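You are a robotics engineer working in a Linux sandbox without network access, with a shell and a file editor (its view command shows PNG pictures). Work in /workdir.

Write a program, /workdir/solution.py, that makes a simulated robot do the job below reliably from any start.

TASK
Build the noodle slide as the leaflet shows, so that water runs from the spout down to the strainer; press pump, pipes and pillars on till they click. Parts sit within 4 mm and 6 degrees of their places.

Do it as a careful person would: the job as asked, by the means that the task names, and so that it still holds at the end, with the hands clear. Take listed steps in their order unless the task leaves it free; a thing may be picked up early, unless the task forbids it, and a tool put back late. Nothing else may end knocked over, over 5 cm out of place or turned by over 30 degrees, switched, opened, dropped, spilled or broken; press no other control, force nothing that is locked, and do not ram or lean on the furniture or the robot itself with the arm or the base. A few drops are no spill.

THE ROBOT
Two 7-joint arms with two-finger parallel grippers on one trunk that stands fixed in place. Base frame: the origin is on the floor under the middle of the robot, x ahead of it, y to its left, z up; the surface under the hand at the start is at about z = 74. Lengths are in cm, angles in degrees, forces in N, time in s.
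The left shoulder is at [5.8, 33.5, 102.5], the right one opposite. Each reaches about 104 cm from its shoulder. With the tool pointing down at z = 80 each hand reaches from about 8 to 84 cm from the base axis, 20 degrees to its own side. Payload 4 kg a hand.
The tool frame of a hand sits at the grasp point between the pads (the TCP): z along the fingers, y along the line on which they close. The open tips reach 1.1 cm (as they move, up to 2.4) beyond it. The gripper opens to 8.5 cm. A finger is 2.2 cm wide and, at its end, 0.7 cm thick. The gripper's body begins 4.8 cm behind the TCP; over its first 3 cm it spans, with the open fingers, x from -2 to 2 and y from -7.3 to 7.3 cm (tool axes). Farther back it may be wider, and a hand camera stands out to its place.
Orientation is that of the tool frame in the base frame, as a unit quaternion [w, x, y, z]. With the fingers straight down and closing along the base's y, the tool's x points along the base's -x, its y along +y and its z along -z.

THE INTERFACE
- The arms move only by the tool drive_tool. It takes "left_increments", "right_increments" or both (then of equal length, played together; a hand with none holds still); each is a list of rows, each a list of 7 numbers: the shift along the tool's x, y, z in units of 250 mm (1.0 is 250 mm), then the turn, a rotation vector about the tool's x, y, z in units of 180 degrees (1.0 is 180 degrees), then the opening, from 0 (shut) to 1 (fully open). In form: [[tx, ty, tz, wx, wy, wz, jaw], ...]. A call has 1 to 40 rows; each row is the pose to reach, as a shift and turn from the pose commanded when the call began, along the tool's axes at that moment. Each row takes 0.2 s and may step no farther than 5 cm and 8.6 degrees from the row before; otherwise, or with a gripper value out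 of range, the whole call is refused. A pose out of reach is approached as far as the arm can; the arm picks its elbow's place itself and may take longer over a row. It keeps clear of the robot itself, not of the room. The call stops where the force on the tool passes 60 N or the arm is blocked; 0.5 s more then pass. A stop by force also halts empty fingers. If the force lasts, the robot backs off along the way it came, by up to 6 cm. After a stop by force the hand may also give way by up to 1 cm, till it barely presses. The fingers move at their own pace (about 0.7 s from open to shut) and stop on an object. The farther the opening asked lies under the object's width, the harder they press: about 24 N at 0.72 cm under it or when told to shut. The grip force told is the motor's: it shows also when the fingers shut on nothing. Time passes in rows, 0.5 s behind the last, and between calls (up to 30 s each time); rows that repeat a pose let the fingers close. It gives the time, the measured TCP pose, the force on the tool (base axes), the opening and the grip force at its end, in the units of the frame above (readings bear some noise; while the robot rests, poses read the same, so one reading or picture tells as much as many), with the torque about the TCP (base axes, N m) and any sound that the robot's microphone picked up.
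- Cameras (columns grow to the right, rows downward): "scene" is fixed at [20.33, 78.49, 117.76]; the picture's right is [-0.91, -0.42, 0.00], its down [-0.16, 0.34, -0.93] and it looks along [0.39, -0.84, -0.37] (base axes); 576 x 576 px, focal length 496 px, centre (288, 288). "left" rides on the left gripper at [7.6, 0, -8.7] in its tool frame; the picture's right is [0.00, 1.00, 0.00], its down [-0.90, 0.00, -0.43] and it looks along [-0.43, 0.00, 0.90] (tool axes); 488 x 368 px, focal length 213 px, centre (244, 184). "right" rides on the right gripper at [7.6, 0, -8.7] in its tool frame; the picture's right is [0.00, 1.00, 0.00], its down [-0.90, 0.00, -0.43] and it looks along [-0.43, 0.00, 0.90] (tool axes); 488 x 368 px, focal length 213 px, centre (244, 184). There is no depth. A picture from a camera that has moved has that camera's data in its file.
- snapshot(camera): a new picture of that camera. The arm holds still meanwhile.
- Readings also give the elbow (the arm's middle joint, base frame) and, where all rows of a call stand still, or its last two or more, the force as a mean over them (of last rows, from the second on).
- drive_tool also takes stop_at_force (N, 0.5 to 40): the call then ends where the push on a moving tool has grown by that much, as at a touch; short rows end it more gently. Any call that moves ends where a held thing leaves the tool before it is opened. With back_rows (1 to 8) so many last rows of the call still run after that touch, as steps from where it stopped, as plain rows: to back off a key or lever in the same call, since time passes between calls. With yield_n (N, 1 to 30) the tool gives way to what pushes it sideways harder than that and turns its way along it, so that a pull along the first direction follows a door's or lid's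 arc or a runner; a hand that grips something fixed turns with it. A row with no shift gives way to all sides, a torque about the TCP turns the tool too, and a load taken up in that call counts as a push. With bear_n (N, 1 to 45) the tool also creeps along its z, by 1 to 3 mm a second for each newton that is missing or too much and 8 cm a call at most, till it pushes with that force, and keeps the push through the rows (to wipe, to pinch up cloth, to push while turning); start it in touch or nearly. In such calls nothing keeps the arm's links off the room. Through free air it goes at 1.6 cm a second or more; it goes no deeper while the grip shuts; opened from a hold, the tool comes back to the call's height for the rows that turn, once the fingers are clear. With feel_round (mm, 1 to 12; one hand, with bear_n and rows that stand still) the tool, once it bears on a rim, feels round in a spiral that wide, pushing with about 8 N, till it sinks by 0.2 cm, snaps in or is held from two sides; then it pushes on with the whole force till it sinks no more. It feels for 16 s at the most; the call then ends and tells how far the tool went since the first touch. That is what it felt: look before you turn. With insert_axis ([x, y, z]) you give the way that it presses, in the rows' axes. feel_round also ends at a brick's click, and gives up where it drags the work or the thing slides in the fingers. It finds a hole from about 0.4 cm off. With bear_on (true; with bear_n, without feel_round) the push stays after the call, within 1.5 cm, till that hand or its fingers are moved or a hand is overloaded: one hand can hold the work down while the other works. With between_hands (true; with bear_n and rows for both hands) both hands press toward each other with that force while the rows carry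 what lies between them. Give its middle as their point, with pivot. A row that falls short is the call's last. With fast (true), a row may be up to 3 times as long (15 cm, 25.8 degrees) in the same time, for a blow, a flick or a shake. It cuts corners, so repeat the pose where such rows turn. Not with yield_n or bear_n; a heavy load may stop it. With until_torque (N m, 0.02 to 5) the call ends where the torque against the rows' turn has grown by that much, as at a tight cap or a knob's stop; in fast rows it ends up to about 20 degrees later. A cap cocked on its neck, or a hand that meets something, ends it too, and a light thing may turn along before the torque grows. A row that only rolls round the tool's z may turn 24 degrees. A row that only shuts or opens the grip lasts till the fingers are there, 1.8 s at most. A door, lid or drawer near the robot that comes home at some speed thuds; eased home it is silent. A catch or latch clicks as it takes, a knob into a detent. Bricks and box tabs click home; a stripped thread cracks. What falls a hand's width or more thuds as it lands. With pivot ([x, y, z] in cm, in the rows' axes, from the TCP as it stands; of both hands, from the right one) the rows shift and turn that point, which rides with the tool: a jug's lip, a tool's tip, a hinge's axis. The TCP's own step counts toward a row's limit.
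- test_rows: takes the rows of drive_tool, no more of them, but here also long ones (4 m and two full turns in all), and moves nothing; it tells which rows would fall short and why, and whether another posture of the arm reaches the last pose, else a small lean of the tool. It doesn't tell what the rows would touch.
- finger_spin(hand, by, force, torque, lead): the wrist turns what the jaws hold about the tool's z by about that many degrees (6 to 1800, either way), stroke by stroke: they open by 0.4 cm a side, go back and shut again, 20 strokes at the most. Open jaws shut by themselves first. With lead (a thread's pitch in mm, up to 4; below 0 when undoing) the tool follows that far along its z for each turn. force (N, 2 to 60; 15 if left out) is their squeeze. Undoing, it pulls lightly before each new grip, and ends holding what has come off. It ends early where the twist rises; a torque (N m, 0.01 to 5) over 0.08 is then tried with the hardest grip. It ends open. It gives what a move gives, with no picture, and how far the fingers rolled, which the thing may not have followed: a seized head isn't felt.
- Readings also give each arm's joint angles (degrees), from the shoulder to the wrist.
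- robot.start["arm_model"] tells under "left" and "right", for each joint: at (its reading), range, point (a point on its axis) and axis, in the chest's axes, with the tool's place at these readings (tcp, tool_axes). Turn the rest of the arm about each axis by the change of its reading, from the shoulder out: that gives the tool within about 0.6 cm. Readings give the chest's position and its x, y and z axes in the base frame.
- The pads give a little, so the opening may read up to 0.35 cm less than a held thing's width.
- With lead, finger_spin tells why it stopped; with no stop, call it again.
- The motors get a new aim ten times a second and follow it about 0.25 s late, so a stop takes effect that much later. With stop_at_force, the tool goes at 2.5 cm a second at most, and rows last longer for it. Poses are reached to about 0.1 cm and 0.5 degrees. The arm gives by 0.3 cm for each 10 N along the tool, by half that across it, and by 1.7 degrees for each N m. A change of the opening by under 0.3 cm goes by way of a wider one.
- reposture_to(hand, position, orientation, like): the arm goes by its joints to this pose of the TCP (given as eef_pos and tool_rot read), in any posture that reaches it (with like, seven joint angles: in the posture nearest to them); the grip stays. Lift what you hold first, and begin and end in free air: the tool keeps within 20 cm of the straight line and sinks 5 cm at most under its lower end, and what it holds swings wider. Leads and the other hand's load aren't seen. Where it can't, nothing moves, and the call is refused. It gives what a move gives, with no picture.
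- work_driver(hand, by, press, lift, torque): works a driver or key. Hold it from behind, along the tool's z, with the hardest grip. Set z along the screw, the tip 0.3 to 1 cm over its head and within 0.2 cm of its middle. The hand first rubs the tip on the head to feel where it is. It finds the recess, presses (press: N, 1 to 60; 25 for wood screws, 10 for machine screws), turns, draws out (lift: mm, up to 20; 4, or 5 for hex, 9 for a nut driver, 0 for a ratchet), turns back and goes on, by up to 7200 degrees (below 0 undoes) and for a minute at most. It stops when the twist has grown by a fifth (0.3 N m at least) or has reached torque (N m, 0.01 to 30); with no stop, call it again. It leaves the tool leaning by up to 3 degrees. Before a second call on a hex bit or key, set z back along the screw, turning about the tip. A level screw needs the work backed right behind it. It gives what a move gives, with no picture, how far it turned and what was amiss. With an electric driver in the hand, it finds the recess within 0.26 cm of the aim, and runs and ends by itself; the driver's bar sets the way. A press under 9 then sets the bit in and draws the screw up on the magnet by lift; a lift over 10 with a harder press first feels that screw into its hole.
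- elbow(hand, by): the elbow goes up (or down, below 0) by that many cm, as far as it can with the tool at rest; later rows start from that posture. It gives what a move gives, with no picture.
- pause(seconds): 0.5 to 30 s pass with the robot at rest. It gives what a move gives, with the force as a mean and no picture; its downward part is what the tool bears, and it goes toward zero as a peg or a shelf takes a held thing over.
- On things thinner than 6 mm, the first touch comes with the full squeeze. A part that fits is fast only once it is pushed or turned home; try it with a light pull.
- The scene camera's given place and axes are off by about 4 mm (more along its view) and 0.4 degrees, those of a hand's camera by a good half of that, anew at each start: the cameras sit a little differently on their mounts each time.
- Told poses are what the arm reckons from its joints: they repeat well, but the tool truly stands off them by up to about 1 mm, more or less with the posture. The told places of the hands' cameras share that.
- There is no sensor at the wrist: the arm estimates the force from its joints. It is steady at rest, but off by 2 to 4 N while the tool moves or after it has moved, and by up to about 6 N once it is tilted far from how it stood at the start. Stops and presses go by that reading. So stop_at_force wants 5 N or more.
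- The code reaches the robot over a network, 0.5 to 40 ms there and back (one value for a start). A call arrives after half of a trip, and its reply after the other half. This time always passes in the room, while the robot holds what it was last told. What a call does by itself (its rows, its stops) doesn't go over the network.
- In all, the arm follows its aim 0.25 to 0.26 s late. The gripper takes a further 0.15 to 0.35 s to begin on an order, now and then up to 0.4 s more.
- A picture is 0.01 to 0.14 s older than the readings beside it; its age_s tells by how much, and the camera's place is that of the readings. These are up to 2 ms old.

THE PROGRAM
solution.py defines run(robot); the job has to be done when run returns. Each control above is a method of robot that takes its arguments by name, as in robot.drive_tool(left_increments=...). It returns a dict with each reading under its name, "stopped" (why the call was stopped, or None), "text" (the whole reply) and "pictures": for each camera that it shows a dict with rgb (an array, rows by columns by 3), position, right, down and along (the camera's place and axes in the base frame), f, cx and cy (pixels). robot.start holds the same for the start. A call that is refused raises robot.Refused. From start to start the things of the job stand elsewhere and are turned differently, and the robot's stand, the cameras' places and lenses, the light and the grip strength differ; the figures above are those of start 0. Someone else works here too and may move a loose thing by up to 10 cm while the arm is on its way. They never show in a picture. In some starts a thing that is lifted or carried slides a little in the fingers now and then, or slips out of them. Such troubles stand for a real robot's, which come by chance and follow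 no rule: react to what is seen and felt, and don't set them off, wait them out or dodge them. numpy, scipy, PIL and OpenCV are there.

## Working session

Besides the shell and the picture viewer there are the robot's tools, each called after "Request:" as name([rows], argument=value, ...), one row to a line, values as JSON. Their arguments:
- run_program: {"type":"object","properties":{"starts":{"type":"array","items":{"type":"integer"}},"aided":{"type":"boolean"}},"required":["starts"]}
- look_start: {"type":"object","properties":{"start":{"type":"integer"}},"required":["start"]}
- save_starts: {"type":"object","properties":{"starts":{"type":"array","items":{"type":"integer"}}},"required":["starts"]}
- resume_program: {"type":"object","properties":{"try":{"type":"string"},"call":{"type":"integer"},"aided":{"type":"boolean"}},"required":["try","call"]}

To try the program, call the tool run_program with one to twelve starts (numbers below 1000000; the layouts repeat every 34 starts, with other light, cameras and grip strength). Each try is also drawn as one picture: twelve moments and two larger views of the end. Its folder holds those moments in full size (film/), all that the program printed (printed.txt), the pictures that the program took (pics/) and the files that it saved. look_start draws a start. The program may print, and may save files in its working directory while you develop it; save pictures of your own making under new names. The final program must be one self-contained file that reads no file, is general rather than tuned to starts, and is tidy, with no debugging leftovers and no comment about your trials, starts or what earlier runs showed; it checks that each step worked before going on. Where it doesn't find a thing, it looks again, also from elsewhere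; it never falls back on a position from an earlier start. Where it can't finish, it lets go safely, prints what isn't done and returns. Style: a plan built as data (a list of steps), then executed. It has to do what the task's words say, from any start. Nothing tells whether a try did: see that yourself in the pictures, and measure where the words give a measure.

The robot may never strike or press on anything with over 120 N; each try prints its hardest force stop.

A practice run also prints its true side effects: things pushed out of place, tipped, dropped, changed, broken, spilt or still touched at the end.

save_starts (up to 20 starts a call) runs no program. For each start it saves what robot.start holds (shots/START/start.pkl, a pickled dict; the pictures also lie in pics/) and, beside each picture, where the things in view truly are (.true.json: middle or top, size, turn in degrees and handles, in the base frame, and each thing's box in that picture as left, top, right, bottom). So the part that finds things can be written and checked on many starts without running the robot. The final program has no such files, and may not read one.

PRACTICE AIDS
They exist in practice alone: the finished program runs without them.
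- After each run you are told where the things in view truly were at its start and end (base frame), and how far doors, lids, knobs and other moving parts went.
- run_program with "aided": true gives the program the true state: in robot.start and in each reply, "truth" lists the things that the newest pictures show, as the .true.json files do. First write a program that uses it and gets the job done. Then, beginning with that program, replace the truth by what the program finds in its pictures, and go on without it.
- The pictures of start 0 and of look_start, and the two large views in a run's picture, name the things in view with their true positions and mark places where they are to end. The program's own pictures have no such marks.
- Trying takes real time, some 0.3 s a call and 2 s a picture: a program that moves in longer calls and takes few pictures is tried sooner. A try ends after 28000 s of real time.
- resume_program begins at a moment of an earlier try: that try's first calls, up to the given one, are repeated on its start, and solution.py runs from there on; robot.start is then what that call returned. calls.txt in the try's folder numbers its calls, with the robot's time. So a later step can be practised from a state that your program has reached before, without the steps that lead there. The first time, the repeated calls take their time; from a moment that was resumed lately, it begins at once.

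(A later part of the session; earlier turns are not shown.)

Request:
run_program(starts=[43,45,48,52,69,39,36,38,40,41,42,46], aided=true)

```text
start 43: the program ran to its end; ended at 598 s after 388 calls; force stops 0; side effects: none; picture: runs/021_start43/film.png
truly, at the start (base frame, cm): green chute middle [43.7, 35.1, 76.4], turned 77.0 degrees; green chute middle [53.0, 35.5, 76.4], turned 93.0 degrees; green chute middle [61.5, 38.0, 76.4], turned -86.0 degrees; green chute middle [81.8, 40.2, 76.4], turned -10.0 degrees; blue filter sleeve middle [41.8, -40.0, 75.4], turned -136.0 degrees; water spout middle [36.8, 10.5, 75.6], turned 98.0 degrees; noodle strainer middle [51.5, -19.1, 76.0], turned -4.0 degrees; red relish pot middle [36.5, -4.7, 76.0], turned -17.0 degrees; red relish pot middle [62.1, -14.0, 76.0], turned -106.0 degrees; red pillar middle [75.0, -25.2, 82.4], turned 92.0 degrees; yellow pillar middle [52.0, -27.8, 80.4], turned -26.0 degrees; blue pillar middle [72.2, -15.5, 78.4], turned -26.0 degrees; white pillar middle [79.5, -17.3, 76.4], turned 61.0 degrees; little white pump middle [41.9, -30.8, 76.4], turned -104.0 degrees; long green pipe middle [60.9, -21.5, 79.9], turned -123.0 degrees; short brown pipe middle [62.5, -31.5, 78.3], turned 124.0 degrees
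truly, at the end (base frame, cm): green chute middle [54.8, -1.6, 88.4], turned 0.0 degrees; green chute middle [58.2, 15.4, 80.4], turned 180.0 degrees; green chute middle [64.9, 5.3, 84.4], turned 90.0 degrees; green chute middle [48.0, 8.6, 92.4], turned -90.0 degrees; blue filter sleeve middle [52.0, 11.4, 76.0], turned -143.0 degrees; water spout middle [50.3, 13.1, 97.2], turned 135.0 degrees; noodle strainer middle [47.3, 16.4, 76.6], turned -81.0 degrees; red relish pot middle [54.3, 4.4, 76.6], turned 3.0 degrees; red relish pot middle [59.9, 6.6, 76.6], turned -98.0 degrees; red pillar middle [48.0, 8.6, 83.0], turned 89.0 degrees; yellow pillar middle [54.8, -1.5, 81.0], turned 0.0 degrees; blue pillar middle [65.0, 5.4, 79.0], turned 0.0 degrees; white pillar middle [58.1, 15.5, 77.0], turned 0.0 degrees; little white pump middle [52.0, 11.5, 77.0], turned -105.0 degrees; long green pipe middle [52.0, 11.5, 83.9], turned -87.0 degrees; short brown pipe middle [52.0, 11.5, 92.7], turned 124.0 degrees

start 45: the program ran to its end; ended at 651 s after 403 calls; force stops 0; side effects: none; picture: runs/021_start45/film.png
truly, at the start (base frame, cm): green chute middle [40.4, 33.8, 76.4], turned -83.0 degrees; green chute middle [49.6, 39.0, 76.4], turned 88.0 degrees; green chute middle [56.2, 35.2, 76.4], turned -91.0 degrees; green chute middle [65.7, 35.1, 76.4], turned 103.0 degrees; blue filter sleeve middle [33.1, -24.3, 75.4], turned -17.0 degrees; water spout middle [31.9, 40.4, 75.6], turned 74.0 degrees; noodle strainer middle [65.4, -24.4, 76.0], turned -165.0 degrees; red relish pot middle [38.0, -39.7, 76.0], turned -111.0 degrees; red relish pot middle [62.9, -34.8, 76.0], turned 129.0 degrees; red pillar middle [46.4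, -14.5, 82.4], turned 27.0 degrees; yellow pillar middle [70.1, 4.7, 80.4], turned -30.0 degrees; blue pillar middle [54.0, -34.4, 78.4], turned -171.0 degrees; white pillar middle [39.8, -26.8, 76.4], turned -166.0 degrees; little white pump middle [49.9, -22.3, 76.4], turned 99.0 degrees; long green pipe middle [55.7, -20.4, 79.9], turned -102.0 degrees; short brown pipe middle [53.0, -41.2, 78.3], turned -58.0 degrees
truly, at the end (base frame, cm): green chute middle [60.0, 5.3, 84.4], turned 90.0 degrees; green chute middle [43.0, 8.6, 92.4], turned -90.0 degrees; green chute middle [49.8, -1.5, 88.4], turned 0.0 degrees; green chute middle [53.2, 15.4, 80.4], turned 180.0 degrees; blue filter sleeve middle [47.0, 11.5, 76.0], turned 20.0 degrees; water spout middle [45.3, 13.1, 97.2], turned 137.0 degrees; noodle strainer middle [42.3, 16.5, 76.6], turned -34.0 degrees; red relish pot middle [54.9, 6.6, 76.6], turned -77.0 degrees; red relish pot middle [49.3, 4.4, 76.6], turned -164.0 degrees; red pillar middle [43.0, 8.6, 83.0], turned 90.0 degrees; yellow pillar middle [49.9, -1.5, 81.0], turned -1.0 degrees; blue pillar middle [60.0, 5.4, 79.0], turned -90.0 degrees; white pillar middle [53.1, 15.5, 77.0], turned -90.0 degrees; little white pump middle [47.0, 11.5, 77.0], turned 28.0 degrees; long green pipe middle [47.0, 11.5, 83.9], turned -73.0 degrees; short brown pipe middle [47.0, 11.5, 92.7], turned -43.0 degrees
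press the green pipe onto the pump: the green pipe slipped out of the fingers

start 48: the program ran to its end; ended at 580 s after 369 calls; force stops 0; side effects: none; picture: runs/021_start48/film.png
truly, at the start (base frame, cm): green chute middle [44.5, 24.6, 76.4], turned -69.0 degrees; green chute middle [53.6, 20.4, 76.4], turned 90.0 degrees; green chute middle [60.3, 23.9, 76.4], turned 90.0 degrees; green chute middle [73.8, 28.7, 76.4], turned -142.0 degrees; blue filter sleeve middle [36.8, -12.1, 75.4], turned -115.0 degrees; water spout middle [69.9, 13.8, 75.6], turned 30.0 degrees; noodle strainer middle [52.1, -29.0, 76.0], turned -88.0 degrees; red relish pot middle [48.4, -40.7, 76.0], turned 155.0 degrees; red relish pot middle [61.3, -27.9, 76.0], turned 137.0 degrees; red pillar middle [74.2, -23.9, 82.4], turned -32.0 degrees; yellow pillar middle [43.2, -32.1, 80.4], turned 155.0 degrees; blue pillar middle [68.8, -32.2, 78.4], turned 100.0 degrees; white pillar middle [74.1, -52.5, 76.4], turned -175.0 degrees; little white pump middle [37.3, -39.9, 76.4], turned 107.0 degrees; long green pipe middle [57.4, -38.7, 79.9], turned -79.0 degrees; short brown pipe middle [63.1, -46.1, 78.3], turned -155.0 degrees
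truly, at the end (base frame, cm): green chute middle [64.9, -9.7, 84.4], turned 90.0 degrees; green chute middle [54.8, -16.5, 88.4], turned 1.0 degrees; green chute middle [48.0, -6.3, 92.4], turned -90.0 degrees; green chute middle [58.2, 0.5, 80.4], turned 180.0 degrees; blue filter sleeve middle [52.0, -3.5, 76.0], turned -77.0 degrees; water spout middle [50.3, -1.9, 97.2], turned 135.0 degrees; noodle strainer middle [47.3, 1.6, 76.6], turned 176.0 degrees; red relish pot middle [54.3, -10.5, 76.6], turned -132.0 degrees; red relish pot middle [59.9, -8.3, 76.6], turned -158.0 degrees; red pillar middle [48.0, -6.4, 83.0], turned 0.0 degrees; yellow pillar middle [54.9, -16.5, 81.0], turned 180.0 degrees; blue pillar middle [65.0, -9.6, 79.0], turned 90.0 degrees; white pillar middle [58.1, 0.5, 77.0], turned -180.0 degrees; little white pump middle [52.0, -3.5, 77.0], turned 82.0 degrees; long green pipe middle [52.0, -3.5, 83.9], turned -49.0 degrees; short brown pipe middle [52.0, -3.5, 92.7], turned -144.0 degrees

start 52: the program ran to its end; ended at 563 s after 364 calls; force stops 0; side effects: none; picture: runs/021_start52/film.png
truly, at the start (base frame, cm): green chute middle [48.0, 13.7, 76.4], turned -86.0 degrees; green chute middle [57.7, 14.2, 76.4], turned 96.0 degrees; green chute middle [40.5, 17.4, 76.4], turned -88.0 degrees; green chute middle [75.2, 15.9, 76.4], turned 18.0 degrees; blue filter sleeve middle [43.9, -45.2, 75.4], turned -92.0 degrees; water spout middle [42.7, -8.1, 75.6], turned 103.0 degrees; noodle strainer middle [55.9, -42.2, 76.0], turned 39.0 degrees; red relish pot middle [71.4, -59.1, 76.0], turned 21.0 degrees; red relish pot middle [46.9, -53.0, 76.0], turned -133.0 degrees; red pillar middle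 [59.7, -54.9, 82.4], turned 76.0 degrees; yellow pillar middle [89.6, -38.0, 80.4], turned -29.0 degrees; blue pillar middle [77.9, -44.6, 78.4], turned 99.0 degrees; white pillar middle [67.2, -41.5, 76.4], turned 52.0 degrees; little white pump middle [45.0, -33.8, 76.4], turned -112.0 degrees; long green pipe middle [69.7, -51.1, 79.9], turned -80.0 degrees; short brown pipe middle [53.5, -60.9, 78.3], turned -151.0 degrees
truly, at the end (base frame, cm): green chute middle [70.0, -14.7, 84.4], turned 90.0 degrees; green chute middle [63.2, -4.4, 80.4], turned 180.0 degrees; green chute middle [59.8, -21.4, 88.4], turned 0.0 degrees; green chute middle [52.9, -11.2, 92.4], turned -90.0 degrees; blue filter sleeve middle [57.0, -8.4, 76.0], turned -88.0 degrees; water spout middle [55.3, -6.8, 97.2], turned 135.0 degrees; noodle strainer middle [52.3, -3.4, 76.6], turned 8.0 degrees; red relish pot middle [64.9, -13.3, 76.6], turned 61.0 degrees; red relish pot middle [59.3, -15.5, 76.6], turned -52.0 degrees; red pillar middle [53.0, -11.4, 83.0], turned 90.0 degrees; yellow pillar middle [59.8, -21.5, 81.0], turned 90.0 degrees; blue pillar middle [69.9, -14.6, 79.0], turned 90.0 degrees; white pillar middle [63.1, -4.5, 77.0], turned 90.0 degrees; little white pump middle [57.0, -8.5, 77.0], turned -121.0 degrees; long green pipe middle [57.0, -8.5, 83.9], turned -30.0 degrees; short brown pipe middle [57.0, -8.5, 92.7], turned -119.0 degrees

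start 69: the program ran to its end; ended at 784 s after 489 calls; force stops 0; side effects: none; picture: runs/021_start69/film.png
truly, at the start (base frame, cm): green chute middle [45.4, 21.8, 76.4], turned -93.0 degrees; green chute middle [54.5, 23.8, 76.4], turned 91.0 degrees; green chute middle [62.3, 19.3, 76.4], turned -96.0 degrees; green chute middle [75.7, 27.9, 76.4], turned -70.0 degrees; blue filter sleeve middle [36.9, -9.0, 75.4], turned 127.0 degrees; water spout middle [38.3, 16.4, 75.6], turned 89.0 degrees; noodle strainer middle [47.9, -30.7, 76.0], turned 113.0 degrees; red relish pot middle [39.7, -42.8, 76.0], turned 46.0 degrees; red relish pot middle [51.0, -57.2, 76.0], turned 80.0 degrees; red pillar middle [65.2, -28.1, 82.4], turned 50.0 degrees; yellow pillar middle [68.3, -47.4, 80.4], turned -90.0 degrees; blue pillar middle [47.3, -44.7, 78.4], turned -12.0 degrees; white pillar middle [72.5, -41.8, 76.4], turned -108.0 degrees; little white pump middle [36.2, -34.6, 76.4], turned 134.0 degrees; long green pipe middle [57.5, -42.9, 79.9], turned -58.0 degrees; short brown pipe middle [64.6, -53.5, 78.3], turned 122.0 degrees
truly, at the end (base frame, cm): green chute middle [58.2, 0.5, 80.4], turned -180.0 degrees; green chute middle [65.0, -9.7, 84.4], turned 90.0 degrees; green chute middle [47.9, -6.3, 92.4], turned -90.0 degrees; green chute middle [54.8, -16.5, 88.4], turned 0.0 degrees; blue filter sleeve middle [52.0, -3.5, 76.0], turned 156.0 degrees; water spout middle [50.3, -1.9, 97.2], turned 135.0 degrees; noodle strainer middle [47.4, 1.5, 76.6], turned 64.0 degrees; red relish pot middle [59.9, -8.5, 76.6], turned 91.0 degrees; red relish pot middle [54.3, -10.6, 76.6], turned 165.0 degrees; red pillar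 middle [48.0, -6.4, 83.0], turned 0.0 degrees; yellow pillar middle [54.9, -16.5, 81.0], turned -90.0 degrees; blue pillar middle [65.0, -9.6, 79.0], turned 0.0 degrees; white pillar middle [58.1, 0.5, 77.0], turned 180.0 degrees; little white pump middle [52.0, -3.5, 77.0], turned -155.0 degrees; long green pipe middle [52.0, -3.5, 83.9], turned -24.0 degrees; short brown pipe middle [52.0, -3.5, 92.7], turned -151.0 degrees
press the pump onto the round peg: the pump isn't where it was
press the green pipe onto the pump: the green pipe slipped out of the fingers
press the brown pipe onto the green pipe: the brown pipe slipped out of the fingers

start 39: the program ran to its end; ended at 1260 s after 731 calls; force stops 0; side effects: none; picture: runs/021_start39/film.png
truly, at the start (base frame, cm): green chute middle [36.3, 18.6, 76.4], turned -96.0 degrees; green chute middle [50.4, 27.2, 76.4], turned 70.0 degrees; green chute middle [60.8, 24.8, 76.4], turned -91.0 degrees; green chute middle [73.5, 33.0, 76.4], turned 46.0 degrees; blue filter sleeve middle [43.2, -35.7, 75.4], turned 43.0 degrees; water spout middle [39.2, 33.3, 75.6], turned 25.0 degrees; noodle strainer middle [48.0, -23.8, 76.0], turned -86.0 degrees; red relish pot middle [70.7, -43.2, 76.0], turned 160.0 degrees; red relish pot middle [45.1, -44.4, 76.0], turned -8.0 degrees; red pillar middle [75.0, -3.4, 82.4], turned -52.0 degrees; yellow pillar middle [66.0, -22.7, 80.4], turned 129.0 degrees; blue pillar middle [50.8, -37.0, 78.4], turned -161.0 degrees; white pillar middle [38.0, -46.6, 76.4], turned 112.0 degrees; little white pump middle [60.7, -33.1, 76.4], turned 9.0 degrees; long green pipe middle [58.1, -26.7, 79.9], turned -72.0 degrees; short brown pipe middle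 [68.8, -35.2, 78.3], turned 41.0 degrees
truly, at the end (base frame, cm): green chute middle [58.1, 5.4, 80.4], turned 180.0 degrees; green chute middle [47.9, -1.4, 92.4], turned -90.0 degrees; green chute middle [65.0, -4.7, 84.4], turned 90.0 degrees; green chute middle [54.8, -11.5, 88.4], turned 0.0 degrees; blue filter sleeve middle [52.0, 1.4, 76.0], turned 49.0 degrees; water spout middle [51.4, 3.8, 97.2], turned 105.0 degrees; noodle strainer middle [47.3, 6.5, 76.6], turned 173.0 degrees; red relish pot middle [54.3, -5.6, 76.6], turned -131.0 degrees; red relish pot middle [59.9, -3.5, 76.6], turned 42.0 degrees; red pillar middle [48.0, -1.4, 83.0], turned 89.0 degrees; yellow pillar middle [54.9, -11.5, 81.0], turned 90.0 degrees; blue pillar middle [65.0, -4.6, 79.0], turned -90.0 degrees; white pillar middle [58.1, 5.5, 77.0], turned 180.0 degrees; little white pump middle [52.0, 1.5, 77.0], turned 11.0 degrees; long green pipe middle [52.0, 1.5, 83.9], turned -47.0 degrees; short brown pipe middle [52.0, 1.5, 92.7], turned 40.0 degrees
press the red pillar onto the red peg: the red pillar slipped out of the fingers
set the spout on the brown pipe, over the top chute: the spout has shifted in the fingers
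not done: set the spout on the brown pipe, over the top chute

start 36: the program ran to its end; ended at 547 s after 367 calls; force stops 0; side effects: none; picture: runs/021_start36/film.png
truly, at the start (base frame, cm): green chute middle [37.2, 39.9, 76.4], turned 118.0 degrees; green chute middle [48.6, 30.4, 76.4], turned 90.0 degrees; green chute middle [55.7, 40.8, 76.4], turned 87.0 degrees; green chute middle [64.0, 28.6, 76.4], turned 91.0 degrees; blue filter sleeve middle [38.3, -46.6, 75.4], turned -27.0 degrees; water spout middle [30.0, 13.8, 75.6], turned -137.0 degrees; noodle strainer middle [56.3, -40.3, 76.0], turned -175.0 degrees; red relish pot middle [40.4, -25.5, 76.0], turned 28.0 degrees; red relish pot middle [37.4, -35.0, 76.0], turned -84.0 degrees; red pillar middle [73.3, -17.9, 82.4], turned -4.0 degrees; yellow pillar middle [54.5, -24.1, 80.4], turned -17.0 degrees; blue pillar middle [67.2, -33.7, 78.4], turned -129.0 degrees; white pillar middle [81.1, -24.0, 76.4], turned -61.0 degrees; little white pump middle [33.1, -21.7, 76.4], turned -26.0 degrees; long green pipe middle [50.4, -30.0, 79.9], turned -101.0 degrees; short brown pipe middle [62.7, -19.3, 78.3], turned 86.0 degrees
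truly, at the end (base frame, cm): green chute middle [59.9, 0.3, 84.4], turned 90.0 degrees; green chute middle [42.9, 3.7, 92.4], turned -90.0 degrees; green chute middle [49.7, -6.6, 88.4], turned 0.0 degrees; green chute middle [53.1, 10.5, 80.4], turned -180.0 degrees; blue filter sleeve middle [46.9, 6.4, 76.0], turned -16.0 degrees; water spout middle [45.2, 8.1, 97.2], turned 135.0 degrees; noodle strainer middle [42.3, 11.4, 76.6], turned 154.0 degrees; red relish pot middle [49.2, -0.6, 76.6], turned 78.0 degrees; red relish pot middle [54.9, 1.5, 76.6], turned -47.0 degrees; red pillar middle [42.9, 3.6, 83.0], turned 0.0 degrees; yellow pillar middle [49.8, -6.5, 81.0], turned -1.0 degrees; blue pillar middle [59.9, 0.3, 79.0], turned -90.0 degrees; white pillar middle [53.0, 10.5, 77.0], turned 180.0 degrees; little white pump middle [46.9, 6.5, 77.0], turned 19.0 degrees; long green pipe middle [46.9, 6.5, 83.9], turned -59.0 degrees; short brown pipe middle [46.9, 6.5, 92.7], turned 71.0 degrees

start 38: the program ran to its end; ended at 963 s after 595 calls; force stops 0; side effects: none; picture: runs/021_start38/film.png
truly, at the start (base frame, cm): green chute middle [51.7, 22.8, 76.4], turned -85.0 degrees; green chute middle [58.6, 25.4, 76.4], turned 90.0 degrees; green chute middle [65.9, 27.9, 76.4], turned 89.0 degrees; green chute middle [81.6, 20.9, 76.4], turned -10.0 degrees; blue filter sleeve middle [43.1, -40.7, 75.4], turned -161.0 degrees; water spout middle [44.6, 18.1, 75.6], turned 103.0 degrees; noodle strainer middle [50.9, -25.3, 76.0], turned -67.0 degrees; red relish pot middle [83.3, -37.5, 76.0], turned 7.0 degrees; red relish pot middle [52.1, -51.6, 76.0], turned 138.0 degrees; red pillar middle [65.6, -31.1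, 82.4], turned -70.0 degrees; yellow pillar middle [66.8, -24.3, 80.4], turned -160.0 degrees; blue pillar middle [67.6, -47.7, 78.4], turned -33.0 degrees; white pillar middle [53.1, -38.2, 76.4], turned 162.0 degrees; little white pump middle [73.1, -31.4, 76.4], turned -160.0 degrees; long green pipe middle [69.0, -39.8, 79.9], turned -85.0 degrees; short brown pipe middle [63.6, -39.5, 78.3], turned 118.0 degrees
truly, at the end (base frame, cm): green chute middle [59.8, -11.5, 88.4], turned 0.0 degrees; green chute middle [70.0, -4.7, 84.4], turned 90.0 degrees; green chute middle [63.2, 5.5, 80.4], turned 180.0 degrees; green chute middle [53.0, -1.3, 92.4], turned -90.0 degrees; blue filter sleeve middle [57.0, 1.5, 76.0], turned -160.0 degrees; water spout middle [55.3, 3.2, 97.2], turned 135.0 degrees; noodle strainer middle [52.4, 6.5, 76.6], turned -117.0 degrees; red relish pot middle [64.9, -3.4, 76.6], turned 29.0 degrees; red relish pot middle [59.3, -5.6, 76.6], turned -146.0 degrees; red pillar middle [53.0, -1.4, 83.0], turned -90.0 degrees; yellow pillar middle [59.9, -11.5, 81.0], turned 90.0 degrees; blue pillar middle [70.0, -4.6, 79.0], turned 0.0 degrees; white pillar middle [63.1, 5.5, 77.0], turned 180.0 degrees; little white pump middle [57.0, 1.5, 77.0], turned 178.0 degrees; long green pipe middle [57.0, 1.5, 83.9], turned -43.0 degrees; short brown pipe middle [57.0, 1.5, 92.7], turned 142.0 degrees
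press the pump onto the round peg: the pump slipped out of the fingers
press the pump onto the round peg: the pump slipped out of the fingers
press the pump onto the round peg: the fingers missed the pump
press the pump onto the round peg: the fingers missed the pump
press the white pillar onto the white peg: the white pillar slipped out of the fingers

start 40: the program ran to its end; ended at 588 s after 368 calls; force stops 0; side effects: none; picture: runs/021_start40/film.png
truly, at the start (base frame, cm): green chute middle [40.7, 21.4, 76.4], turned -81.0 degrees; green chute middle [49.6, 19.8, 76.4], turned 90.0 degrees; green chute middle [56.5, 17.9, 76.4], turned -94.0 degrees; green chute middle [70.0, 30.2, 76.4], turned -91.0 degrees; blue filter sleeve middle [36.4, -39.2, 75.4], turned -21.0 degrees; water spout middle [32.8, 20.3, 75.6], turned 82.0 degrees; noodle strainer middle [63.4, -33.7, 76.0], turned -8.0 degrees; red relish pot middle [60.0, -50.7, 76.0], turned -174.0 degrees; red relish pot middle [33.5, -52.0, 76.0], turned -99.0 degrees; red pillar middle [51.1, -59.3, 82.4], turned 88.0 degrees; yellow pillar middle [43.6, -38.2, 80.4], turned -43.0 degrees; blue pillar middle [39.8, -54.0, 78.4], turned -99.0 degrees; white pillar middle [41.8, -26.8, 76.4], turned -137.0 degrees; little white pump middle [32.9, -6.3, 76.4], turned 127.0 degrees; long green pipe middle [57.6, -44.0, 79.9], turned -56.0 degrees; short brown pipe middle [71.3, -11.6, 78.3], turned -114.0 degrees
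truly, at the end (base frame, cm): green chute middle [53.1, 0.5, 80.4], turned 180.0 degrees; green chute middle [49.6, -16.5, 88.4], turned 0.0 degrees; green chute middle [42.9, -6.3, 92.4], turned -90.0 degrees; green chute middle [59.9, -9.8, 84.4], turned 90.0 degrees; blue filter sleeve middle [46.9, -3.5, 76.0], turned 10.0 degrees; water spout middle [45.2, -1.9, 97.2], turned 138.0 degrees; noodle strainer middle [42.3, 1.6, 76.6], turned -60.0 degrees; red relish pot middle [49.1, -10.7, 76.6], turned -97.0 degrees; red relish pot middle [54.8, -8.4, 76.6], turned -30.0 degrees; red pillar middle [42.9, -6.4, 83.0], turned 90.0 degrees; yellow pillar middle [49.7, -16.5, 81.0], turned -1.0 degrees; blue pillar middle [59.8, -9.7, 79.0], turned -90.0 degrees; white pillar middle [53.0, 0.5, 77.0], turned -91.0 degrees; little white pump middle [46.9, -3.5, 77.0], turned 137.0 degrees; long green pipe middle [46.9, -3.5, 83.9], turned -12.0 degrees; short brown pipe middle [46.9, -3.5, 92.7], turned -147.0 degrees

start 41: the program ran to its end; ended at 1191 s after 576 calls; force stops 0; side effects: none; picture: runs/021_start41/film.png
truly, at the start (base frame, cm): green chute middle [41.9, 1.0, 76.4], turned -99.0 degrees; green chute middle [53.5, 18.9, 76.4], turned 83.0 degrees; green chute middle [62.1, 20.1, 76.4], turned -93.0 degrees; green chute middle [70.9, 20.1, 76.4], turned 77.0 degrees; blue filter sleeve middle [69.1, -38.6, 75.4], turned -51.0 degrees; water spout middle [45.0, 28.4, 75.6], turned 68.0 degrees; noodle strainer middle [48.3, -54.6, 76.0], turned 11.0 degrees; red relish pot middle [76.5, -40.1, 76.0], turned -6.0 degrees; red relish pot middle [44.3, -27.5, 76.0], turned 169.0 degrees; red pillar middle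 [86.3, -42.6, 82.4], turned -33.0 degrees; yellow pillar middle [46.1, -34.6, 80.4], turned 99.0 degrees; blue pillar middle [80.9, -23.4, 78.4], turned -72.0 degrees; white pillar middle [58.1, -33.1, 76.4], turned 117.0 degrees; little white pump middle [41.4, -41.8, 76.4], turned -97.0 degrees; long green pipe middle [60.9, -47.0, 79.9], turned -93.0 degrees; short brown pipe middle [74.0, -52.4, 78.3], turned 153.0 degrees
truly, at the end (base frame, cm): green chute middle [69.9, -9.7, 84.4], turned 90.0 degrees; green chute middle [63.1, 0.5, 80.4], turned 180.0 degrees; green chute middle [59.7, -16.5, 88.4], turned 0.0 degrees; green chute middle [52.9, -6.3, 92.4], turned -90.0 degrees; blue filter sleeve middle [57.0, -3.5, 76.0], turned -66.0 degrees; water spout middle [55.3, -1.8, 97.2], turned 135.0 degrees; noodle strainer middle [52.3, 1.6, 76.6], turned 0.0 degrees; red relish pot middle [64.9, -8.4, 76.6], turned -17.0 degrees; red relish pot middle [59.2, -10.5, 76.6], turned 173.0 degrees; red pillar middle [52.9, -6.4, 83.0], turned 0.0 degrees; yellow pillar middle [59.8, -16.5, 81.0], turned 90.0 degrees; blue pillar middle [69.9, -9.6, 79.0], turned -90.0 degrees; white pillar middle [63.0, 0.5, 77.0], turned 89.0 degrees; little white pump middle [56.9, -3.5, 77.0], turned -48.0 degrees; long green pipe middle [56.9, -3.5, 83.9], turned -45.0 degrees; short brown pipe middle [56.9, -3.5, 92.7], turned 171.0 degrees
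set the strainer into the large ring: the strainer isn't where it was
set a red pot into the near ring: no grip on the red pot is within reach
set a red pot into the near ring: no grip on the red pot is within reach
set a red pot into the near ring: no grip on the red pot is within reach
set a red pot into the near ring: no grip on the red pot is within reach
set a red pot into the near ring: no grip on the red pot is within reach
set a red pot into the near ring: no grip on the red pot is within reach
set a red pot into the near ring: no grip on the red pot is within reach
set a red pot into the near ring: no grip on the red pot is within reach
set a red pot into the near ring: no grip on the red pot is within reach
set a red pot into the near ring: no grip on the red pot is within reach
set a red pot into the near ring: no grip on the red pot is within reach
not done: set a red pot into the near ring
not done: set the spout on the brown pipe, over the top chute

start 42: the program ran to its end; ended at 737 s after 461 calls; force stops 0; side effects: none; picture: runs/021_start42/film.png
truly, at the start (base frame, cm): green chute middle [46.8, 23.6, 76.4], turned -94.0 degrees; green chute middle [54.2, 19.8, 76.4], turned 94.0 degrees; green chute middle [61.1, 21.8, 76.4], turned -93.0 degrees; green chute middle [79.5, 27.6, 76.4], turned 65.0 degrees; blue filter sleeve middle [67.0, -51.7, 75.4], turned -42.0 degrees; water spout middle [38.5, 28.9, 75.6], turned 124.0 degrees; noodle strainer middle [47.0, -32.9, 76.0], turned 31.0 degrees; red relish pot middle [52.6, -45.8, 76.0], turned -128.0 degrees; red relish pot middle [44.0, -46.4, 76.0], turned 85.0 degrees; red pillar middle [37.7, -31.0, 82.4], turned 125.0 degrees; yellow pillar middle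 [78.3, -47.2, 80.4], turned -136.0 degrees; blue pillar middle [75.2, -11.8, 78.4], turned 160.0 degrees; white pillar middle [36.1, -40.4, 76.4], turned -59.0 degrees; little white pump middle [75.3, -32.7, 76.4], turned 123.0 degrees; long green pipe middle [61.9, -41.5, 79.9], turned -97.0 degrees; short brown pipe middle [64.1, -32.9, 78.3], turned 161.0 degrees
truly, at the end (base frame, cm): green chute middle [64.9, -9.8, 84.4], turned 90.0 degrees; green chute middle [54.7, -16.5, 88.4], turned 0.0 degrees; green chute middle [47.9, -6.3, 92.4], turned -91.0 degrees; green chute middle [58.2, 0.5, 80.4], turned 180.0 degrees; blue filter sleeve middle [52.0, -3.4, 76.0], turned -47.0 degrees; water spout middle [50.3, -1.8, 97.2], turned 134.0 degrees; noodle strainer middle [47.3, 1.6, 76.6], turned -19.0 degrees; red relish pot middle [54.2, -10.6, 76.6], turned -57.0 degrees; red relish pot middle [59.9, -8.4, 76.6], turned 128.0 degrees; red pillar middle [47.9, -6.4, 83.0], turned 90.0 degrees; yellow pillar middle [54.8, -16.5, 81.0], turned -91.0 degrees; blue pillar middle [64.9, -9.7, 79.0], turned 180.0 degrees; white pillar middle [58.1, 0.5, 77.0], turned 0.0 degrees; little white pump middle [51.9, -3.5, 77.0], turned 130.0 degrees; long green pipe middle [51.9, -3.5, 83.9], turned -60.0 degrees; short brown pipe middle [51.9, -3.5, 92.7], turned 161.0 degrees
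press the yellow pillar onto the yellow peg: the yellow pillar slipped out of the fingers
set a chute on the yellow pillar: the hand touched something on its way to the chute
set the spout on the brown pipe, over the top chute: the spout doesn't sit right

start 46: the program ran to its end; ended at 571 s after 368 calls; force stops 0; side effects: none; picture: runs/021_start46/film.png
truly, at the start (base frame, cm): green chute middle [34.1, 30.8, 76.4], turned 100.0 degrees; green chute middle [46.3, 18.6, 76.4], turned 90.0 degrees; green chute middle [58.0, 24.4, 76.4], turned -57.0 degrees; green chute middle [75.3, 23.0, 76.4], turned 137.0 degrees; blue filter sleeve middle [38.1, -55.0, 75.4], turned -65.0 degrees; water spout middle [36.5, 15.3, 75.6], turned -126.0 degrees; noodle strainer middle [52.5, -32.6, 76.0], turned -121.0 degrees; red relish pot middle [70.3, -47.1, 76.0], turned 108.0 degrees; red relish pot middle [32.5, -17.7, 76.0], turned 173.0 degrees; red pillar middle [40.4, -46.2, 82.4], turned 115.0 degrees; yellow pillar middle [63.1, -33.4, 80.4], turned -163.0 degrees; blue pillar middle [80.8, -40.5, 78.4], turned 154.0 degrees; white pillar middle [67.3, -39.7, 76.4], turned -173.0 degrees; little white pump middle [33.7, -31.5, 76.4], turned -93.0 degrees; long green pipe middle [55.4, -47.0, 79.9], turned -53.0 degrees; short brown pipe middle [68.3, -27.6, 78.3], turned 16.0 degrees
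truly, at the end (base frame, cm): green chute middle [43.0, -6.4, 92.4], turned -91.0 degrees; green chute middle [53.1, 0.4, 80.4], turned 179.0 degrees; green chute middle [49.7, -16.6, 88.4], turned 0.0 degrees; green chute middle [59.9, -9.8, 84.4], turned 90.0 degrees; blue filter sleeve middle [46.9, -3.7, 76.0], turned -43.0 degrees; water spout middle [45.3, -1.9, 97.2], turned 134.0 degrees; noodle strainer middle [42.4, 1.5, 76.6], turned 178.0 degrees; red relish pot middle [49.3, -10.7, 76.6], turned -176.0 degrees; red relish pot middle [54.9, -8.5, 76.6], turned -156.0 degrees; red pillar middle [42.9, -6.5, 83.0], turned 179.0 degrees; yellow pillar middle [49.8, -16.6, 81.0], turned 180.0 degrees; blue pillar middle [59.9, -9.8, 79.0], turned 90.0 degrees; white pillar middle [53.1, 0.4, 77.0], turned -91.0 degrees; little white pump middle [46.9, -3.6, 77.0], turned 69.0 degrees; long green pipe middle [46.9, -3.6, 83.9], turned -15.0 degrees; short brown pipe middle [46.9, -3.6, 92.7], turned 17.0 degrees
```

```bash
cd /workdir; python chk.py 021 | cut -c1-190 | grep -v "no grip on" 
```

```text
021_start36 OK worst 0.11cm 0.8deg basin yaw -0.2 feels 2 minq 0.12
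021_start38 OK worst 0.11cm 0.0deg basin yaw 0.0 feels 0 minq 0.17
     slide 108 [-0.03 -0.02  0.    0.02 -0.01  0.06] 0.24
     slide 462 [-0.05  0.01  0.27 -0.03  0.01  0.05] 0.65
     slide 482 [ 0.31 -0.   -0.16 -0.03  0.61 -0.12] 0.39
     slide 521 [-0.04 -0.03 -0.27  0.01  0.48 -0.07] 0.47
     [55]    !! attempt the pump slipped out of the fingers
     [75]     plan_detour -> (T(12.9 right pump <[ 72.06 -28.76  75.82] yaw72.7 lean90.0> tilt114 o5.1 [1.77 0.   2.21] 195 195) <[ 42.74 -33.63  75.82] yaw45.0 lean90.0>)  27
     [93]     plan_detour -> (T(7.4 right pump <[ 42.69 -33.36  75.82] yaw-119.8 lean90.0> tilt48 o5.1 [-1.7   0.    3.92] 180 90) <[ 44.43 -31.94  74.  ] yaw0.0 lean0.0>)  5s
     [125]    !! attempt the pump slipped out of the fingers
     [155]    !! attempt the fingers missed the pump
     [186]    !! attempt the fingers missed the pump
     [206]     plan_detour -> (T(16.5 left pump <[ 46.64 -19.66  75.82] yaw-105.5 lean90.0> tilt126 o4.3 [-1.28  0.    1.46] 0 0) <[44.43 37.67 75.82] yaw90.0 lean90.0>)  19s
     [225]     plan_detour -> (T(5.3 left pump <[44.41 37.43 75.82] yaw88.8 lean90.0> tilt42 o5.1 [-1.53  0.    4.09] 15 195) <[44.43 40.06 74.  ] yaw0.0 lean0.0>)  
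     [372]    !! attempt the white pillar slipped out of the fingers
021_start39 ['spout d0.05 y30 t0'] worst 0.16cm 1.0deg basin yaw 0.0 feels 1 minq 0.11
     slide 116 [-0.12 -0.   -0.45  0.09 -0.03 -0.01] 0.28
     slide 263 [-0.02 -0.01  0.27 -0.01 -1.47  0.16] 0.59
     slide 566 [ 0.11  0.    0.02 -0.01 -0.08  0.02] 0.08
     slide 570 [ 0.03  0.01  0.01 -0.01  0.01 -0.02] 0.10
     slide 659 [-0.000e+00 -1.000e-02  2.000e-02  4.000e-02  8.000e-02  1.592e+01] 0.64
     slide 686 [ -0.02   0.03   0.04   0.02  -0.25 -16.42] 0.50
     [228]       {} -> [75.13, -3.46, 107.15] F[1.3, 0.4, 0.3] w0.0 stopped in row 7 (right hand): the held thing left the tool; the comma thud
     [228]    !! attempt the red pillar slipped out of the fingers
     [248]     plan_detour -> (T(11.0 left red pillar <[76.12 -1.23 75.66] yaw101.3 lean92.5> tilt42 o2.7 [-1.61  0.   13.51] 0 270) <[ 54.62 -29.15  74.  ] yaw0.0 lean0.0>)  
     [566]    !! attempt the spout has shifted in the fingers
021_start40 OK worst 0.19cm 3.4deg basin yaw -0.4 feels 0 minq 0.17
021_start41 OK worst 0.11cm 1.0deg basin yaw 0.0 feels 1 minq 0.17
     [122]     plan_detour -> (T(6.0 right strainer <[47.21 -6.26 76.74] yaw178.2 lean75.2> tilt42 o8.5 [0.19 0.   2.21] 165 105) <[ 68.82 -36.91  74.  ] yaw0.0 lean0.0>)  10s
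     [126]    !! attempt the strainer isn't where it was
021_start42 OK worst 0.12cm 0.7deg basin yaw -0.3 feels 1 minq 0.21
     slide 173 [ 0.14  0.    0.06  0.01 -3.64  0.2 ] 0.45
     slide 283 [ 0.01 -0.02 -0.09  0.05 -0.3  -0.47] 0.26
     slide 304 [-0.03 -0.02 -0.36 -0.02 -0.12  0.19] 0.48
     [209]       {} -> [54.72, -16.73, 95.09] F[0.8, -1.4, 0.0] w0.0  thud
     [209]    !! attempt the yellow pillar slipped out of the fingers
     [318]    !! attempt the hand touched something on its way to the chute
     [413]    !! attempt the spout doesn't sit right
021_start43 OK worst 0.16cm 0.8deg basin yaw -0.2 feels 2 minq 0.2
     slide 173 [ 0.08 -0.03  0.08 -0.06 -4.74 -0.07] 0.50
     [159]     plan_detour -> (T(7.4 right white pillar <[ 79.67 -17.37  74.  ] yaw60.5 lean0.0> tilt12 o4.7 [0.  0.  2.9] 270 180) <[ 39.39 -18.76  74.  ] yaw0.0 lean0.0>)  
021_start45 OK worst 0.11cm 2.0deg basin yaw 0.0 feels 2 minq 0.13
     slide 119 [-0.54 -0.02 -0.01 -0.05  0.07  0.02] 0.20
     slide 250 [-0.01 -0.    0.33  0.12 -0.34  0.12] 0.64
     [156]    !! attempt the green pipe slipped out of the fingers
021_start46 OK worst 0.11cm 0.7deg basin yaw -0.3 feels 1 minq 0.23
     slide 234 [ 0.01 -0.01  0.42 -0.17  0.51 -0.03] 0.65
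021_start48 OK worst 0.14cm 1.0deg basin yaw 0.0 feels 0 minq 0.24
     slide 117 [-0.16  0.03 -0.   -0.12  3.87  0.01] 0.40
     slide 212 [-0.04  0.01  0.32  0.03  0.4   0.05] 0.59
021_start52 OK worst 0.13cm 0.2deg basin yaw -0.2 feels 0 minq 0.27
021_start69 OK worst 0.16cm 0.0deg basin yaw 0.0 feels 0 minq 0.18
     slide 286 [-0.07 -0.    0.48 -0.26 -0.07 -0.25] 0.66
     [48]    !! attempt the pump isn't where it was
     [175]    !! attempt the green pipe slipped out of the fingers
     [379]       {} -> [54.61, -14.14, 103.02] F[-1.4, 2.8, -0.5] w0.0 stopped in row 11 (right hand): the held thing left the tool; the comm thud
     [379]    !! attempt the brown pipe slipped out of the fingers
     [400]     plan_detour -> (T(8.4 right brown pipe <[ 63.21 -32.62  75.47] yaw52.7 lean94.5> tilt114 o3.3 [1.88 0.   4.36] 180 180) <[57.61 17.13 75.47] yaw45.0 lean94.5>) 
     [418]     plan_detour -> (T(5.2 left brown pipe <[58.   16.8  75.47] yaw-133.3 lean94.5> tilt54 o3.3 [1.66 0.   4.81] 0 60) <[60.64 20.16 74.  ] yaw0.0 lean0.0>)  5s
```

```bash
cd /workdir; awk '/attempt  set the spout/{f=1} f' runs/021_start39/trace.txt | cut -c1-210 | head -90
```

```text
[387] attempt  set the spout on the brown pipe, over the top chute 0
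[387] pick  T(2.8 left spout <[36.94 32.43 74.  ] yaw24.7 lean0.0> tilt18 o4.7 [0.  0.  2.9] 0 0)
[392]     relocate ->  spout<[37.03 32.4  74.  ] yaw24.3 lean0.0> 
[394]       {'stop_at_force': 9.0} -> [37.01, 32.43, 76.89] F[1.3, -0.2, 0.9] w4.77  
[398]     pick ->  w3.15 hold <[-0.1   0.04 -0.09] yaw-0.5 lean0.1> 10s
[402]     check_hold -> ([ 0.01  0.02  0.   -0.01 -0.16  0.53] 0.39)
[402]     track_basin -> True <[56.54 -2.88 74.  ] yaw-0.1 lean0.0> 
[404]       {'stop_at_force': 8.0} -> [52.02, 1.65, 98.52] F[0.5, -0.6, 0.3] w3.15 stopped in row 11 (left hand): the force on the tool changed by as muc 
[404]     seat -> True gap -0.08 16s
[407]     track_basin -> True <[56.61 -2.91 74.  ] yaw0.0 lean0.0> 
[407]     misfit -> ((0.36 0.50 <[52.11  1.57 95.6 ] yaw134.9 lean0.5>) 0.11)  
[407]     fit_part ->   30s
[417]     track_basin -> True <[56.48 -2.97 74.  ] yaw0.0 lean0.0> 
[417]     misfit -> ((0.33 0.38 <[58.04  5.39 78.15] yaw179.9 lean0.9>) 0.31)  5s
[417]     misfit -> ((0.31 0.35 <[64.87 -4.58 82.  ] yaw90.2 lean0.4>) 0.24)  4s
[417]     misfit -> ((0.35 0.41 <[ 54.93 -11.44  86.06] yaw0.1 lean0.7>) 0.17)  3s
[417]     misfit -> ((0.38 0.45 <[47.86 -1.33 89.97] yaw-91.0 lean1.7>) 0.39)  
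[417]     misfit -> ((0.31 0.43 <[54.36 -5.56 74.7 ] yaw0.0 lean0.5>) 0.12)  
[417]     misfit -> ((0.21 0.37 <[59.98 -3.39 74.82] yaw0.0 lean0.1>) 0.27)  
[417]     misfit -> ((0.44 0.54 <[52.01  1.59 95.65] yaw151.6 lean0.2>) 3.69)  
[417]     misfit -> ((0.34 0.48 <[47.39  6.5  74.73] yaw0.0 lean0.4>) 0.17)  
[417] attempt  set the spout on the brown pipe, over the top chute 0
[417] pick  T(0.0 left spout <[52.01  1.59 95.65] yaw151.6 lean0.2> tilt0 o4.7 [0.  0.  2.9] 0 0)
[419]     relocate ->  spout<[52.02  1.56 95.65] yaw150.8 lean0.2> 
[421]       {'stop_at_force': 9.0} -> [52.03, 1.52, 98.55] F[0.6, -0.9, 1.4] w4.74  
[425]     pick ->  w3.15 hold <[-0.03  0.02 -0.09] yaw-14.7 lean0.5> 13s
[429]     check_hold -> ([-0.   -0.    0.01  0.02 -0.19 -0.06] 0.58)
[429]     track_basin -> True <[56.49 -2.91 74.  ] yaw0.0 lean0.0> 
[431]       {'stop_at_force': 8.0} -> [51.96, 1.53, 98.56] F[1.2, 0.0, 1.4] w3.15 stopped in row 11 (left hand): the force on the tool changed by as muc 
[431]     seat -> True gap -0.03 8s
[434]     track_basin -> True <[56.45 -2.92 74.  ] yaw0.1 lean0.0> 
[434]     misfit -> ((0.42 0.59 <[51.95  1.54 95.57] yaw134.0 lean0.1>) 0.24)  
[434]     fit_part ->   25s
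[444]     track_basin -> True <[56.5 -3.  74. ] yaw0.0 lean0.0> 
[444]     misfit -> ((0.34 0.39 <[58.09  5.38 78.23] yaw179.8 lean0.5>) 0.29)  
[444]     misfit -> ((0.33 0.38 <[64.87 -4.62 81.97] yaw90.4 lean0.5>) 0.30)  
[444]     misfit -> ((0.35 0.41 <[ 54.94 -11.45  86.11] yaw0.1 lean0.5>) 0.17)  
[444]     misfit -> ((0.38 0.46 <[47.87 -1.36 89.99] yaw-90.9 lean1.5>) 0.37)  
[444]     misfit -> ((0.30 0.42 <[54.37 -5.64 74.75] yaw0.0 lean0.4>) 0.21)  
[444]     misfit -> ((0.20 0.37 <[59.96 -3.45 74.81] yaw0.0 lean0.1>) 0.26)  
[444]     misfit -> ((0.46 0.56 <[51.99  1.52 95.67] yaw147.6 lean0.1>) 2.80)  
[444]     misfit -> ((0.35 0.48 <[47.42  6.49 74.77] yaw0.0 lean0.3>) 0.21)  
[444] attempt  set the spout on the brown pipe, over the top chute 0
[444] pick  T(0.0 left spout <[51.99  1.52 95.67] yaw147.6 lean0.1> tilt0 o4.7 [0.  0.  2.9] 0 0)
[446]     relocate ->  spout<[51.98  1.54 95.67] yaw149.4 lean0.1> 
[448]       {'stop_at_force': 9.0} -> [52.01, 1.56, 98.56] F[1.1, 0.0, 0.6] w4.74  
[452]     pick ->  w3.15 hold <[-0.03  0.03 -0.09] yaw-14.4 lean0.4> 14s
[456]     check_hold -> ([-0.    0.    0.01  0.05 -0.17 -0.01] 0.56)
[456]     track_basin -> True <[56.49 -2.9  74.  ] yaw0.0 lean0.0> 
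[458]       {'stop_at_force': 8.0} -> [51.98, 1.54, 98.59] F[0.7, -0.7, 0.7] w3.15 stopped in row 11 (left hand): the force on the tool changed by as muc 
[458]     seat -> True gap -0.01 11s
[461]     track_basin -> True <[56.46 -2.91 74.  ] yaw0.0 lean0.0> 
[461]     misfit -> ((0.43 0.60 <[51.97  1.56 95.55] yaw133.9 lean0.0>) 0.26)  
[461]     fit_part ->   29s
[471]     track_basin -> True <[56.51 -2.98 74.  ] yaw0.1 lean0.0> 
[471]     misfit -> ((0.33 0.38 <[58.07  5.35 78.21] yaw179.9 lean0.7>) 0.37)  
[471]     misfit -> ((0.33 0.38 <[64.87 -4.6  81.99] yaw90.4 lean0.4>) 0.32)  
[471]     misfit -> ((0.35 0.40 <[ 54.95 -11.44  86.1 ] yaw0.1 lean0.6>) 0.14)  
[471]     misfit -> ((0.38 0.46 <[47.88 -1.36 89.99] yaw-91.1 lean1.6>) 0.38)  
[471]     misfit -> ((0.30 0.43 <[54.36 -5.6  74.75] yaw0.1 lean0.5>) 0.21)  
[471]     misfit -> ((0.20 0.37 <[59.96 -3.4  74.8 ] yaw0.1 lean0.2>) 0.25)  
[471]     misfit -> ((0.45 0.54 <[52.02  1.53 95.68] yaw148.2 lean0.1>) 2.91)  
[471]     misfit -> ((0.35 0.48 <[47.44  6.48 74.77] yaw0.1 lean0.4>) 0.22)  
[471] attempt  set the spout on the brown pipe, over the top chute 0
[471] pick  T(0.0 left spout <[52.02  1.53 95.68] yaw148.2 lean0.1> tilt0 o4.7 [0.  0.  2.9] 0 0)
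[473]     relocate ->  spout<[52.01  1.54 95.68] yaw149.1 lean0.1> 
[475]       {'stop_at_force': 9.0} -> [51.98, 1.56, 98.55] F[0.3, 1.5, 1.3] w4.74  
[479]     pick ->  w3.15 hold <[-0.06  0.02 -0.07] yaw-13.6 lean0.1> 11s
[483]     check_hold -> ([-0.01  0.01  0.02  0.04 -0.15  0.03] 0.54)
[483]     track_basin -> True <[56.47 -2.89 74.  ] yaw0.0 lean0.0> 
[485]       {'stop_at_force': 8.0} -> [51.99, 1.57, 98.61] F[1.6, 0.5, 0.5] w3.15 stopped in row 11 (left hand): the force on the tool changed by as muc 
[485]     seat -> True gap 0.01 10s
[488]     track_basin -> True <[56.44 -2.88 74.  ] yaw0.1 lean0.0> 
[488]     misfit -> ((0.39 0.56 <[51.95  1.58 95.56] yaw133.5 lean0.2>) 0.34)  
[488]     fit_part ->   25s
[498]     track_basin -> True <[56.5 -3.  74. ] yaw0.0 lean0.0> 
[498]     misfit -> ((0.33 0.38 <[58.12  5.38 78.27] yaw179.8 lean0.8>) 0.34)  
[498]     misfit -> ((0.30 0.35 <[64.91 -4.6  82.03] yaw90.3 lean0.3>) 0.20)  
[498]     misfit -> ((0.35 0.41 <[ 54.95 -11.45  86.12] yaw0.0 lean0.6>) 0.20)  
[498]     misfit -> ((0.38 0.46 <[47.85 -1.33 89.95] yaw-91.1 lean1.8>) 0.46)  
[498]     misfit -> ((0.32 0.43 <[54.38 -5.6  74.76] yaw0.0 lean0.7>) 0.21)  
[498]     misfit -> ((0.20 0.36 <[59.96 -3.44 74.8 ] yaw0.0 lean0.0>) 0.25)  
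[498]     misfit -> ((0.46 0.55 <[51.98  1.54 95.66] yaw147.4 lean0.1>) 2.76)  
[498]     misfit -> ((0.35 0.49 <[47.43  6.48 74.78] yaw0.0 lean0.5>) 0.22)  
[498] attempt  set the spout on the brown pipe, over the top chute 0
[498] pick  T(0.0 left spout <[51.98  1.54 95.66] yaw147.4 lean0.1> tilt0 o4.7 [0.  0.  2.9] 0 0)
[500]     relocate ->  spout<[51.99  1.59 95.66] yaw147.3 lean0.1> 
[502]       {'stop_at_force': 9.0} -> [51.98, 1.66, 98.48] F[1.3, 0.2, 0.5] w4.74  
[506]     pick ->  w3.15 hold <[-0.05  0.03 -0.13] yaw-13.6 lean0.4> 10s
[510]     check_hold -> ([-0.    0.01  0.01  0.02 -0.21 -0.64] 0.56)
```

```bash
cd /workdir; awk '/attempt  set the spout/{f=1} f' runs/021_start41/trace.txt | cut -c1-210 | head -60
```

```text
[360] attempt  set the spout on the brown pipe, over the top chute 0
[360] pick  T(0.4 left spout <[44.1  26.22 74.  ] yaw64.9 lean0.0> tilt0 o4.7 [0.  0.  2.9] 0 0)
[365]     relocate ->  spout<[44.11 26.2  74.  ] yaw67.5 lean0.0> 
[367]       {'stop_at_force': 9.0} -> [44.1, 26.17, 76.88] F[0.5, -0.4, -1.2] w4.77  
[371]     pick ->  w3.21 hold <[ 0.07 -0.   -0.08] yaw0.3 lean0.2> 11s
[375]     check_hold -> ([-0.02  0.01  0.02 -0.01  0.03 -0.3 ] 0.46)
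[375]     track_basin -> True <[61.37 -7.95 74.  ] yaw-0.3 lean0.0> 
[377]       {'stop_at_force': 8.0} -> [57.01, -3.5, 98.56] F[1.5, -0.9, 0.7] w3.21 stopped in row 12 (left hand): the force on the tool changed by as muc 
[377]     seat -> True gap -0.05 14s
[380]     track_basin -> True <[61.34 -7.98 74.  ] yaw-0.2 lean0.0> 
[380]     misfit -> ((0.40 0.55 <[56.91 -3.41 95.46] yaw133.6 lean0.4>) 0.25)  
[380]     fit_part ->   30s
[387]     unwind ->  [-31.3   6.    1.9  93.4  -0.5  80.7   8. ] 
[391]     track_basin -> True <[61.42 -8.01 74.  ] yaw-0.1 lean0.0> 3s
[391]     misfit -> ((0.31 0.36 <[69.76 -9.67 82.09] yaw89.7 lean0.4>) 0.40)  
[391]     misfit -> ((0.35 0.44 <[52.85 -6.38 90.03] yaw-90.1 lean0.4>) 0.22)  
[391]     misfit -> ((0.30 0.36 <[ 59.78 -16.53  86.03] yaw-0.3 lean0.5>) 0.12)  
[391]     misfit -> ((0.30 0.34 <[63.11  0.38 78.03] yaw-179.8 lean1.7>) 0.41)  
[391]     misfit -> ((0.30 0.39 <[ 59.23 -10.82  74.92] yaw-0.1 lean7.6>) 1.68)  
[391]     misfit -> ((0.18 0.32 <[64.87 -8.41 74.91] yaw-0.1 lean0.3>) 0.38)  
[391]     misfit -> ((0.38 0.48 <[56.91 -3.46 95.61] yaw147.9 lean0.3>) 2.89)  
[391]     misfit -> ((0.30 0.41 <[52.33  1.5  74.73] yaw-0.1 lean0.7>) 0.16)  
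[391] attempt  set a red pot into the near ring 0
[391]    !! plan_detour no grip on the red pot is within reach
[391]    !! attempt no grip on the red pot is within reach
[391] look_again 
[401]     unwind ->  [-30.3   6.3   2.6  93.1  -0.3  80.9   8.1] 
[409]     track_basin -> True <[61.41 -7.95 74.  ] yaw-0.0 lean0.0> 
[409]     misfit -> ((0.26 0.31 <[69.72 -9.64 81.99] yaw89.9 lean1.9>) 0.43)  
[409]     misfit -> ((0.21 0.28 <[52.83 -6.39 90.11] yaw-90.4 lean1.1>) 0.24)  
[409]     misfit -> ((0.32 0.37 <[ 59.75 -16.53  86.04] yaw-0.0 lean0.3>) 0.22)  
[409]     misfit -> ((0.31 0.36 <[62.95  0.53 78.08] yaw-179.8 lean1.1>) 0.24)  
[409]     misfit -> ((0.20 0.34 <[64.86 -8.33 74.83] yaw-0.0 lean0.7>) 0.29)  
[409]     misfit -> ((0.30 0.40 <[52.29  1.56 74.78] yaw-0.0 lean0.5>) 0.23)  
[409]     find_parts ->  red pot:[ 59.2 -10.7] spout:[57.  -3.5] 
[409] attempt  set a red pot into the near ring 0
[409]    !! plan_detour no grip on the red pot is within reach
[409]    !! attempt no grip on the red pot is within reach
[409] look_again 
[427]     track_basin -> True <[61.4  -7.97 74.  ] yaw-0.2 lean0.0> 
[427]     misfit -> ((0.30 0.35 <[69.71 -9.65 81.97] yaw89.9 lean1.7>) 0.37)  
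[427]     misfit -> ((0.25 0.35 <[52.92 -6.23 90.42] yaw-90.6 lean1.5>) 0.53)  
[427]     misfit -> ((0.35 0.41 <[ 59.75 -16.47  86.08] yaw-0.0 lean0.7>) 0.17)  
[427]     misfit -> ((0.30 0.35 <[62.97  0.37 78.  ] yaw-180.0 lean1.1>) 0.32)  
[427]     misfit -> ((0.21 0.35 <[64.87 -8.39 74.89] yaw-0.2 lean0.2>) 0.37)  
[427]     misfit -> ((0.27 0.43 <[52.3   1.55 74.6 ] yaw-0.2 lean0.2>) 0.11)  
[427]     find_parts ->  red pot:[ 59.2 -10.7] spout:[57.  -3.5] 
[427] attempt  set a red pot into the near ring 1
[427]    !! plan_detour no grip on the red pot is within reach
[427]    !! attempt no grip on the red pot is within reach
[427] look_again 
[445]     track_basin -> True <[61.4  -7.96 74.  ] yaw-0.2 lean0.0> 
[445]     misfit -> ((0.28 0.34 <[69.56 -9.57 82.13] yaw90.1 lean2.4>) 0.58)  
[445]     misfit -> ((0.24 0.30 <[52.77 -6.31 90.08] yaw-90.3 lean0.5>) 0.38)  
[445]     misfit -> ((0.31 0.36 <[ 59.66 -16.54  86.06] yaw-0.2 lean0.4>) 0.31)  
[445]     misfit -> ((0.31 0.35 <[63.07  0.48 78.04] yaw179.5 lean1.5>) 0.34)  
[445]     misfit -> ((0.19 0.33 <[64.86 -8.39 74.76] yaw-0.2 lean0.4>) 0.21)  
[445]     misfit -> ((0.34 0.45 <[52.29  1.5  74.66] yaw-0.2 lean1.2>) 0.27)  
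[445]     find_parts ->  red pot:[ 59.1 -10.7] spout:[57.  -3.4] 
[445] attempt  set a red pot into the near ring 1
```

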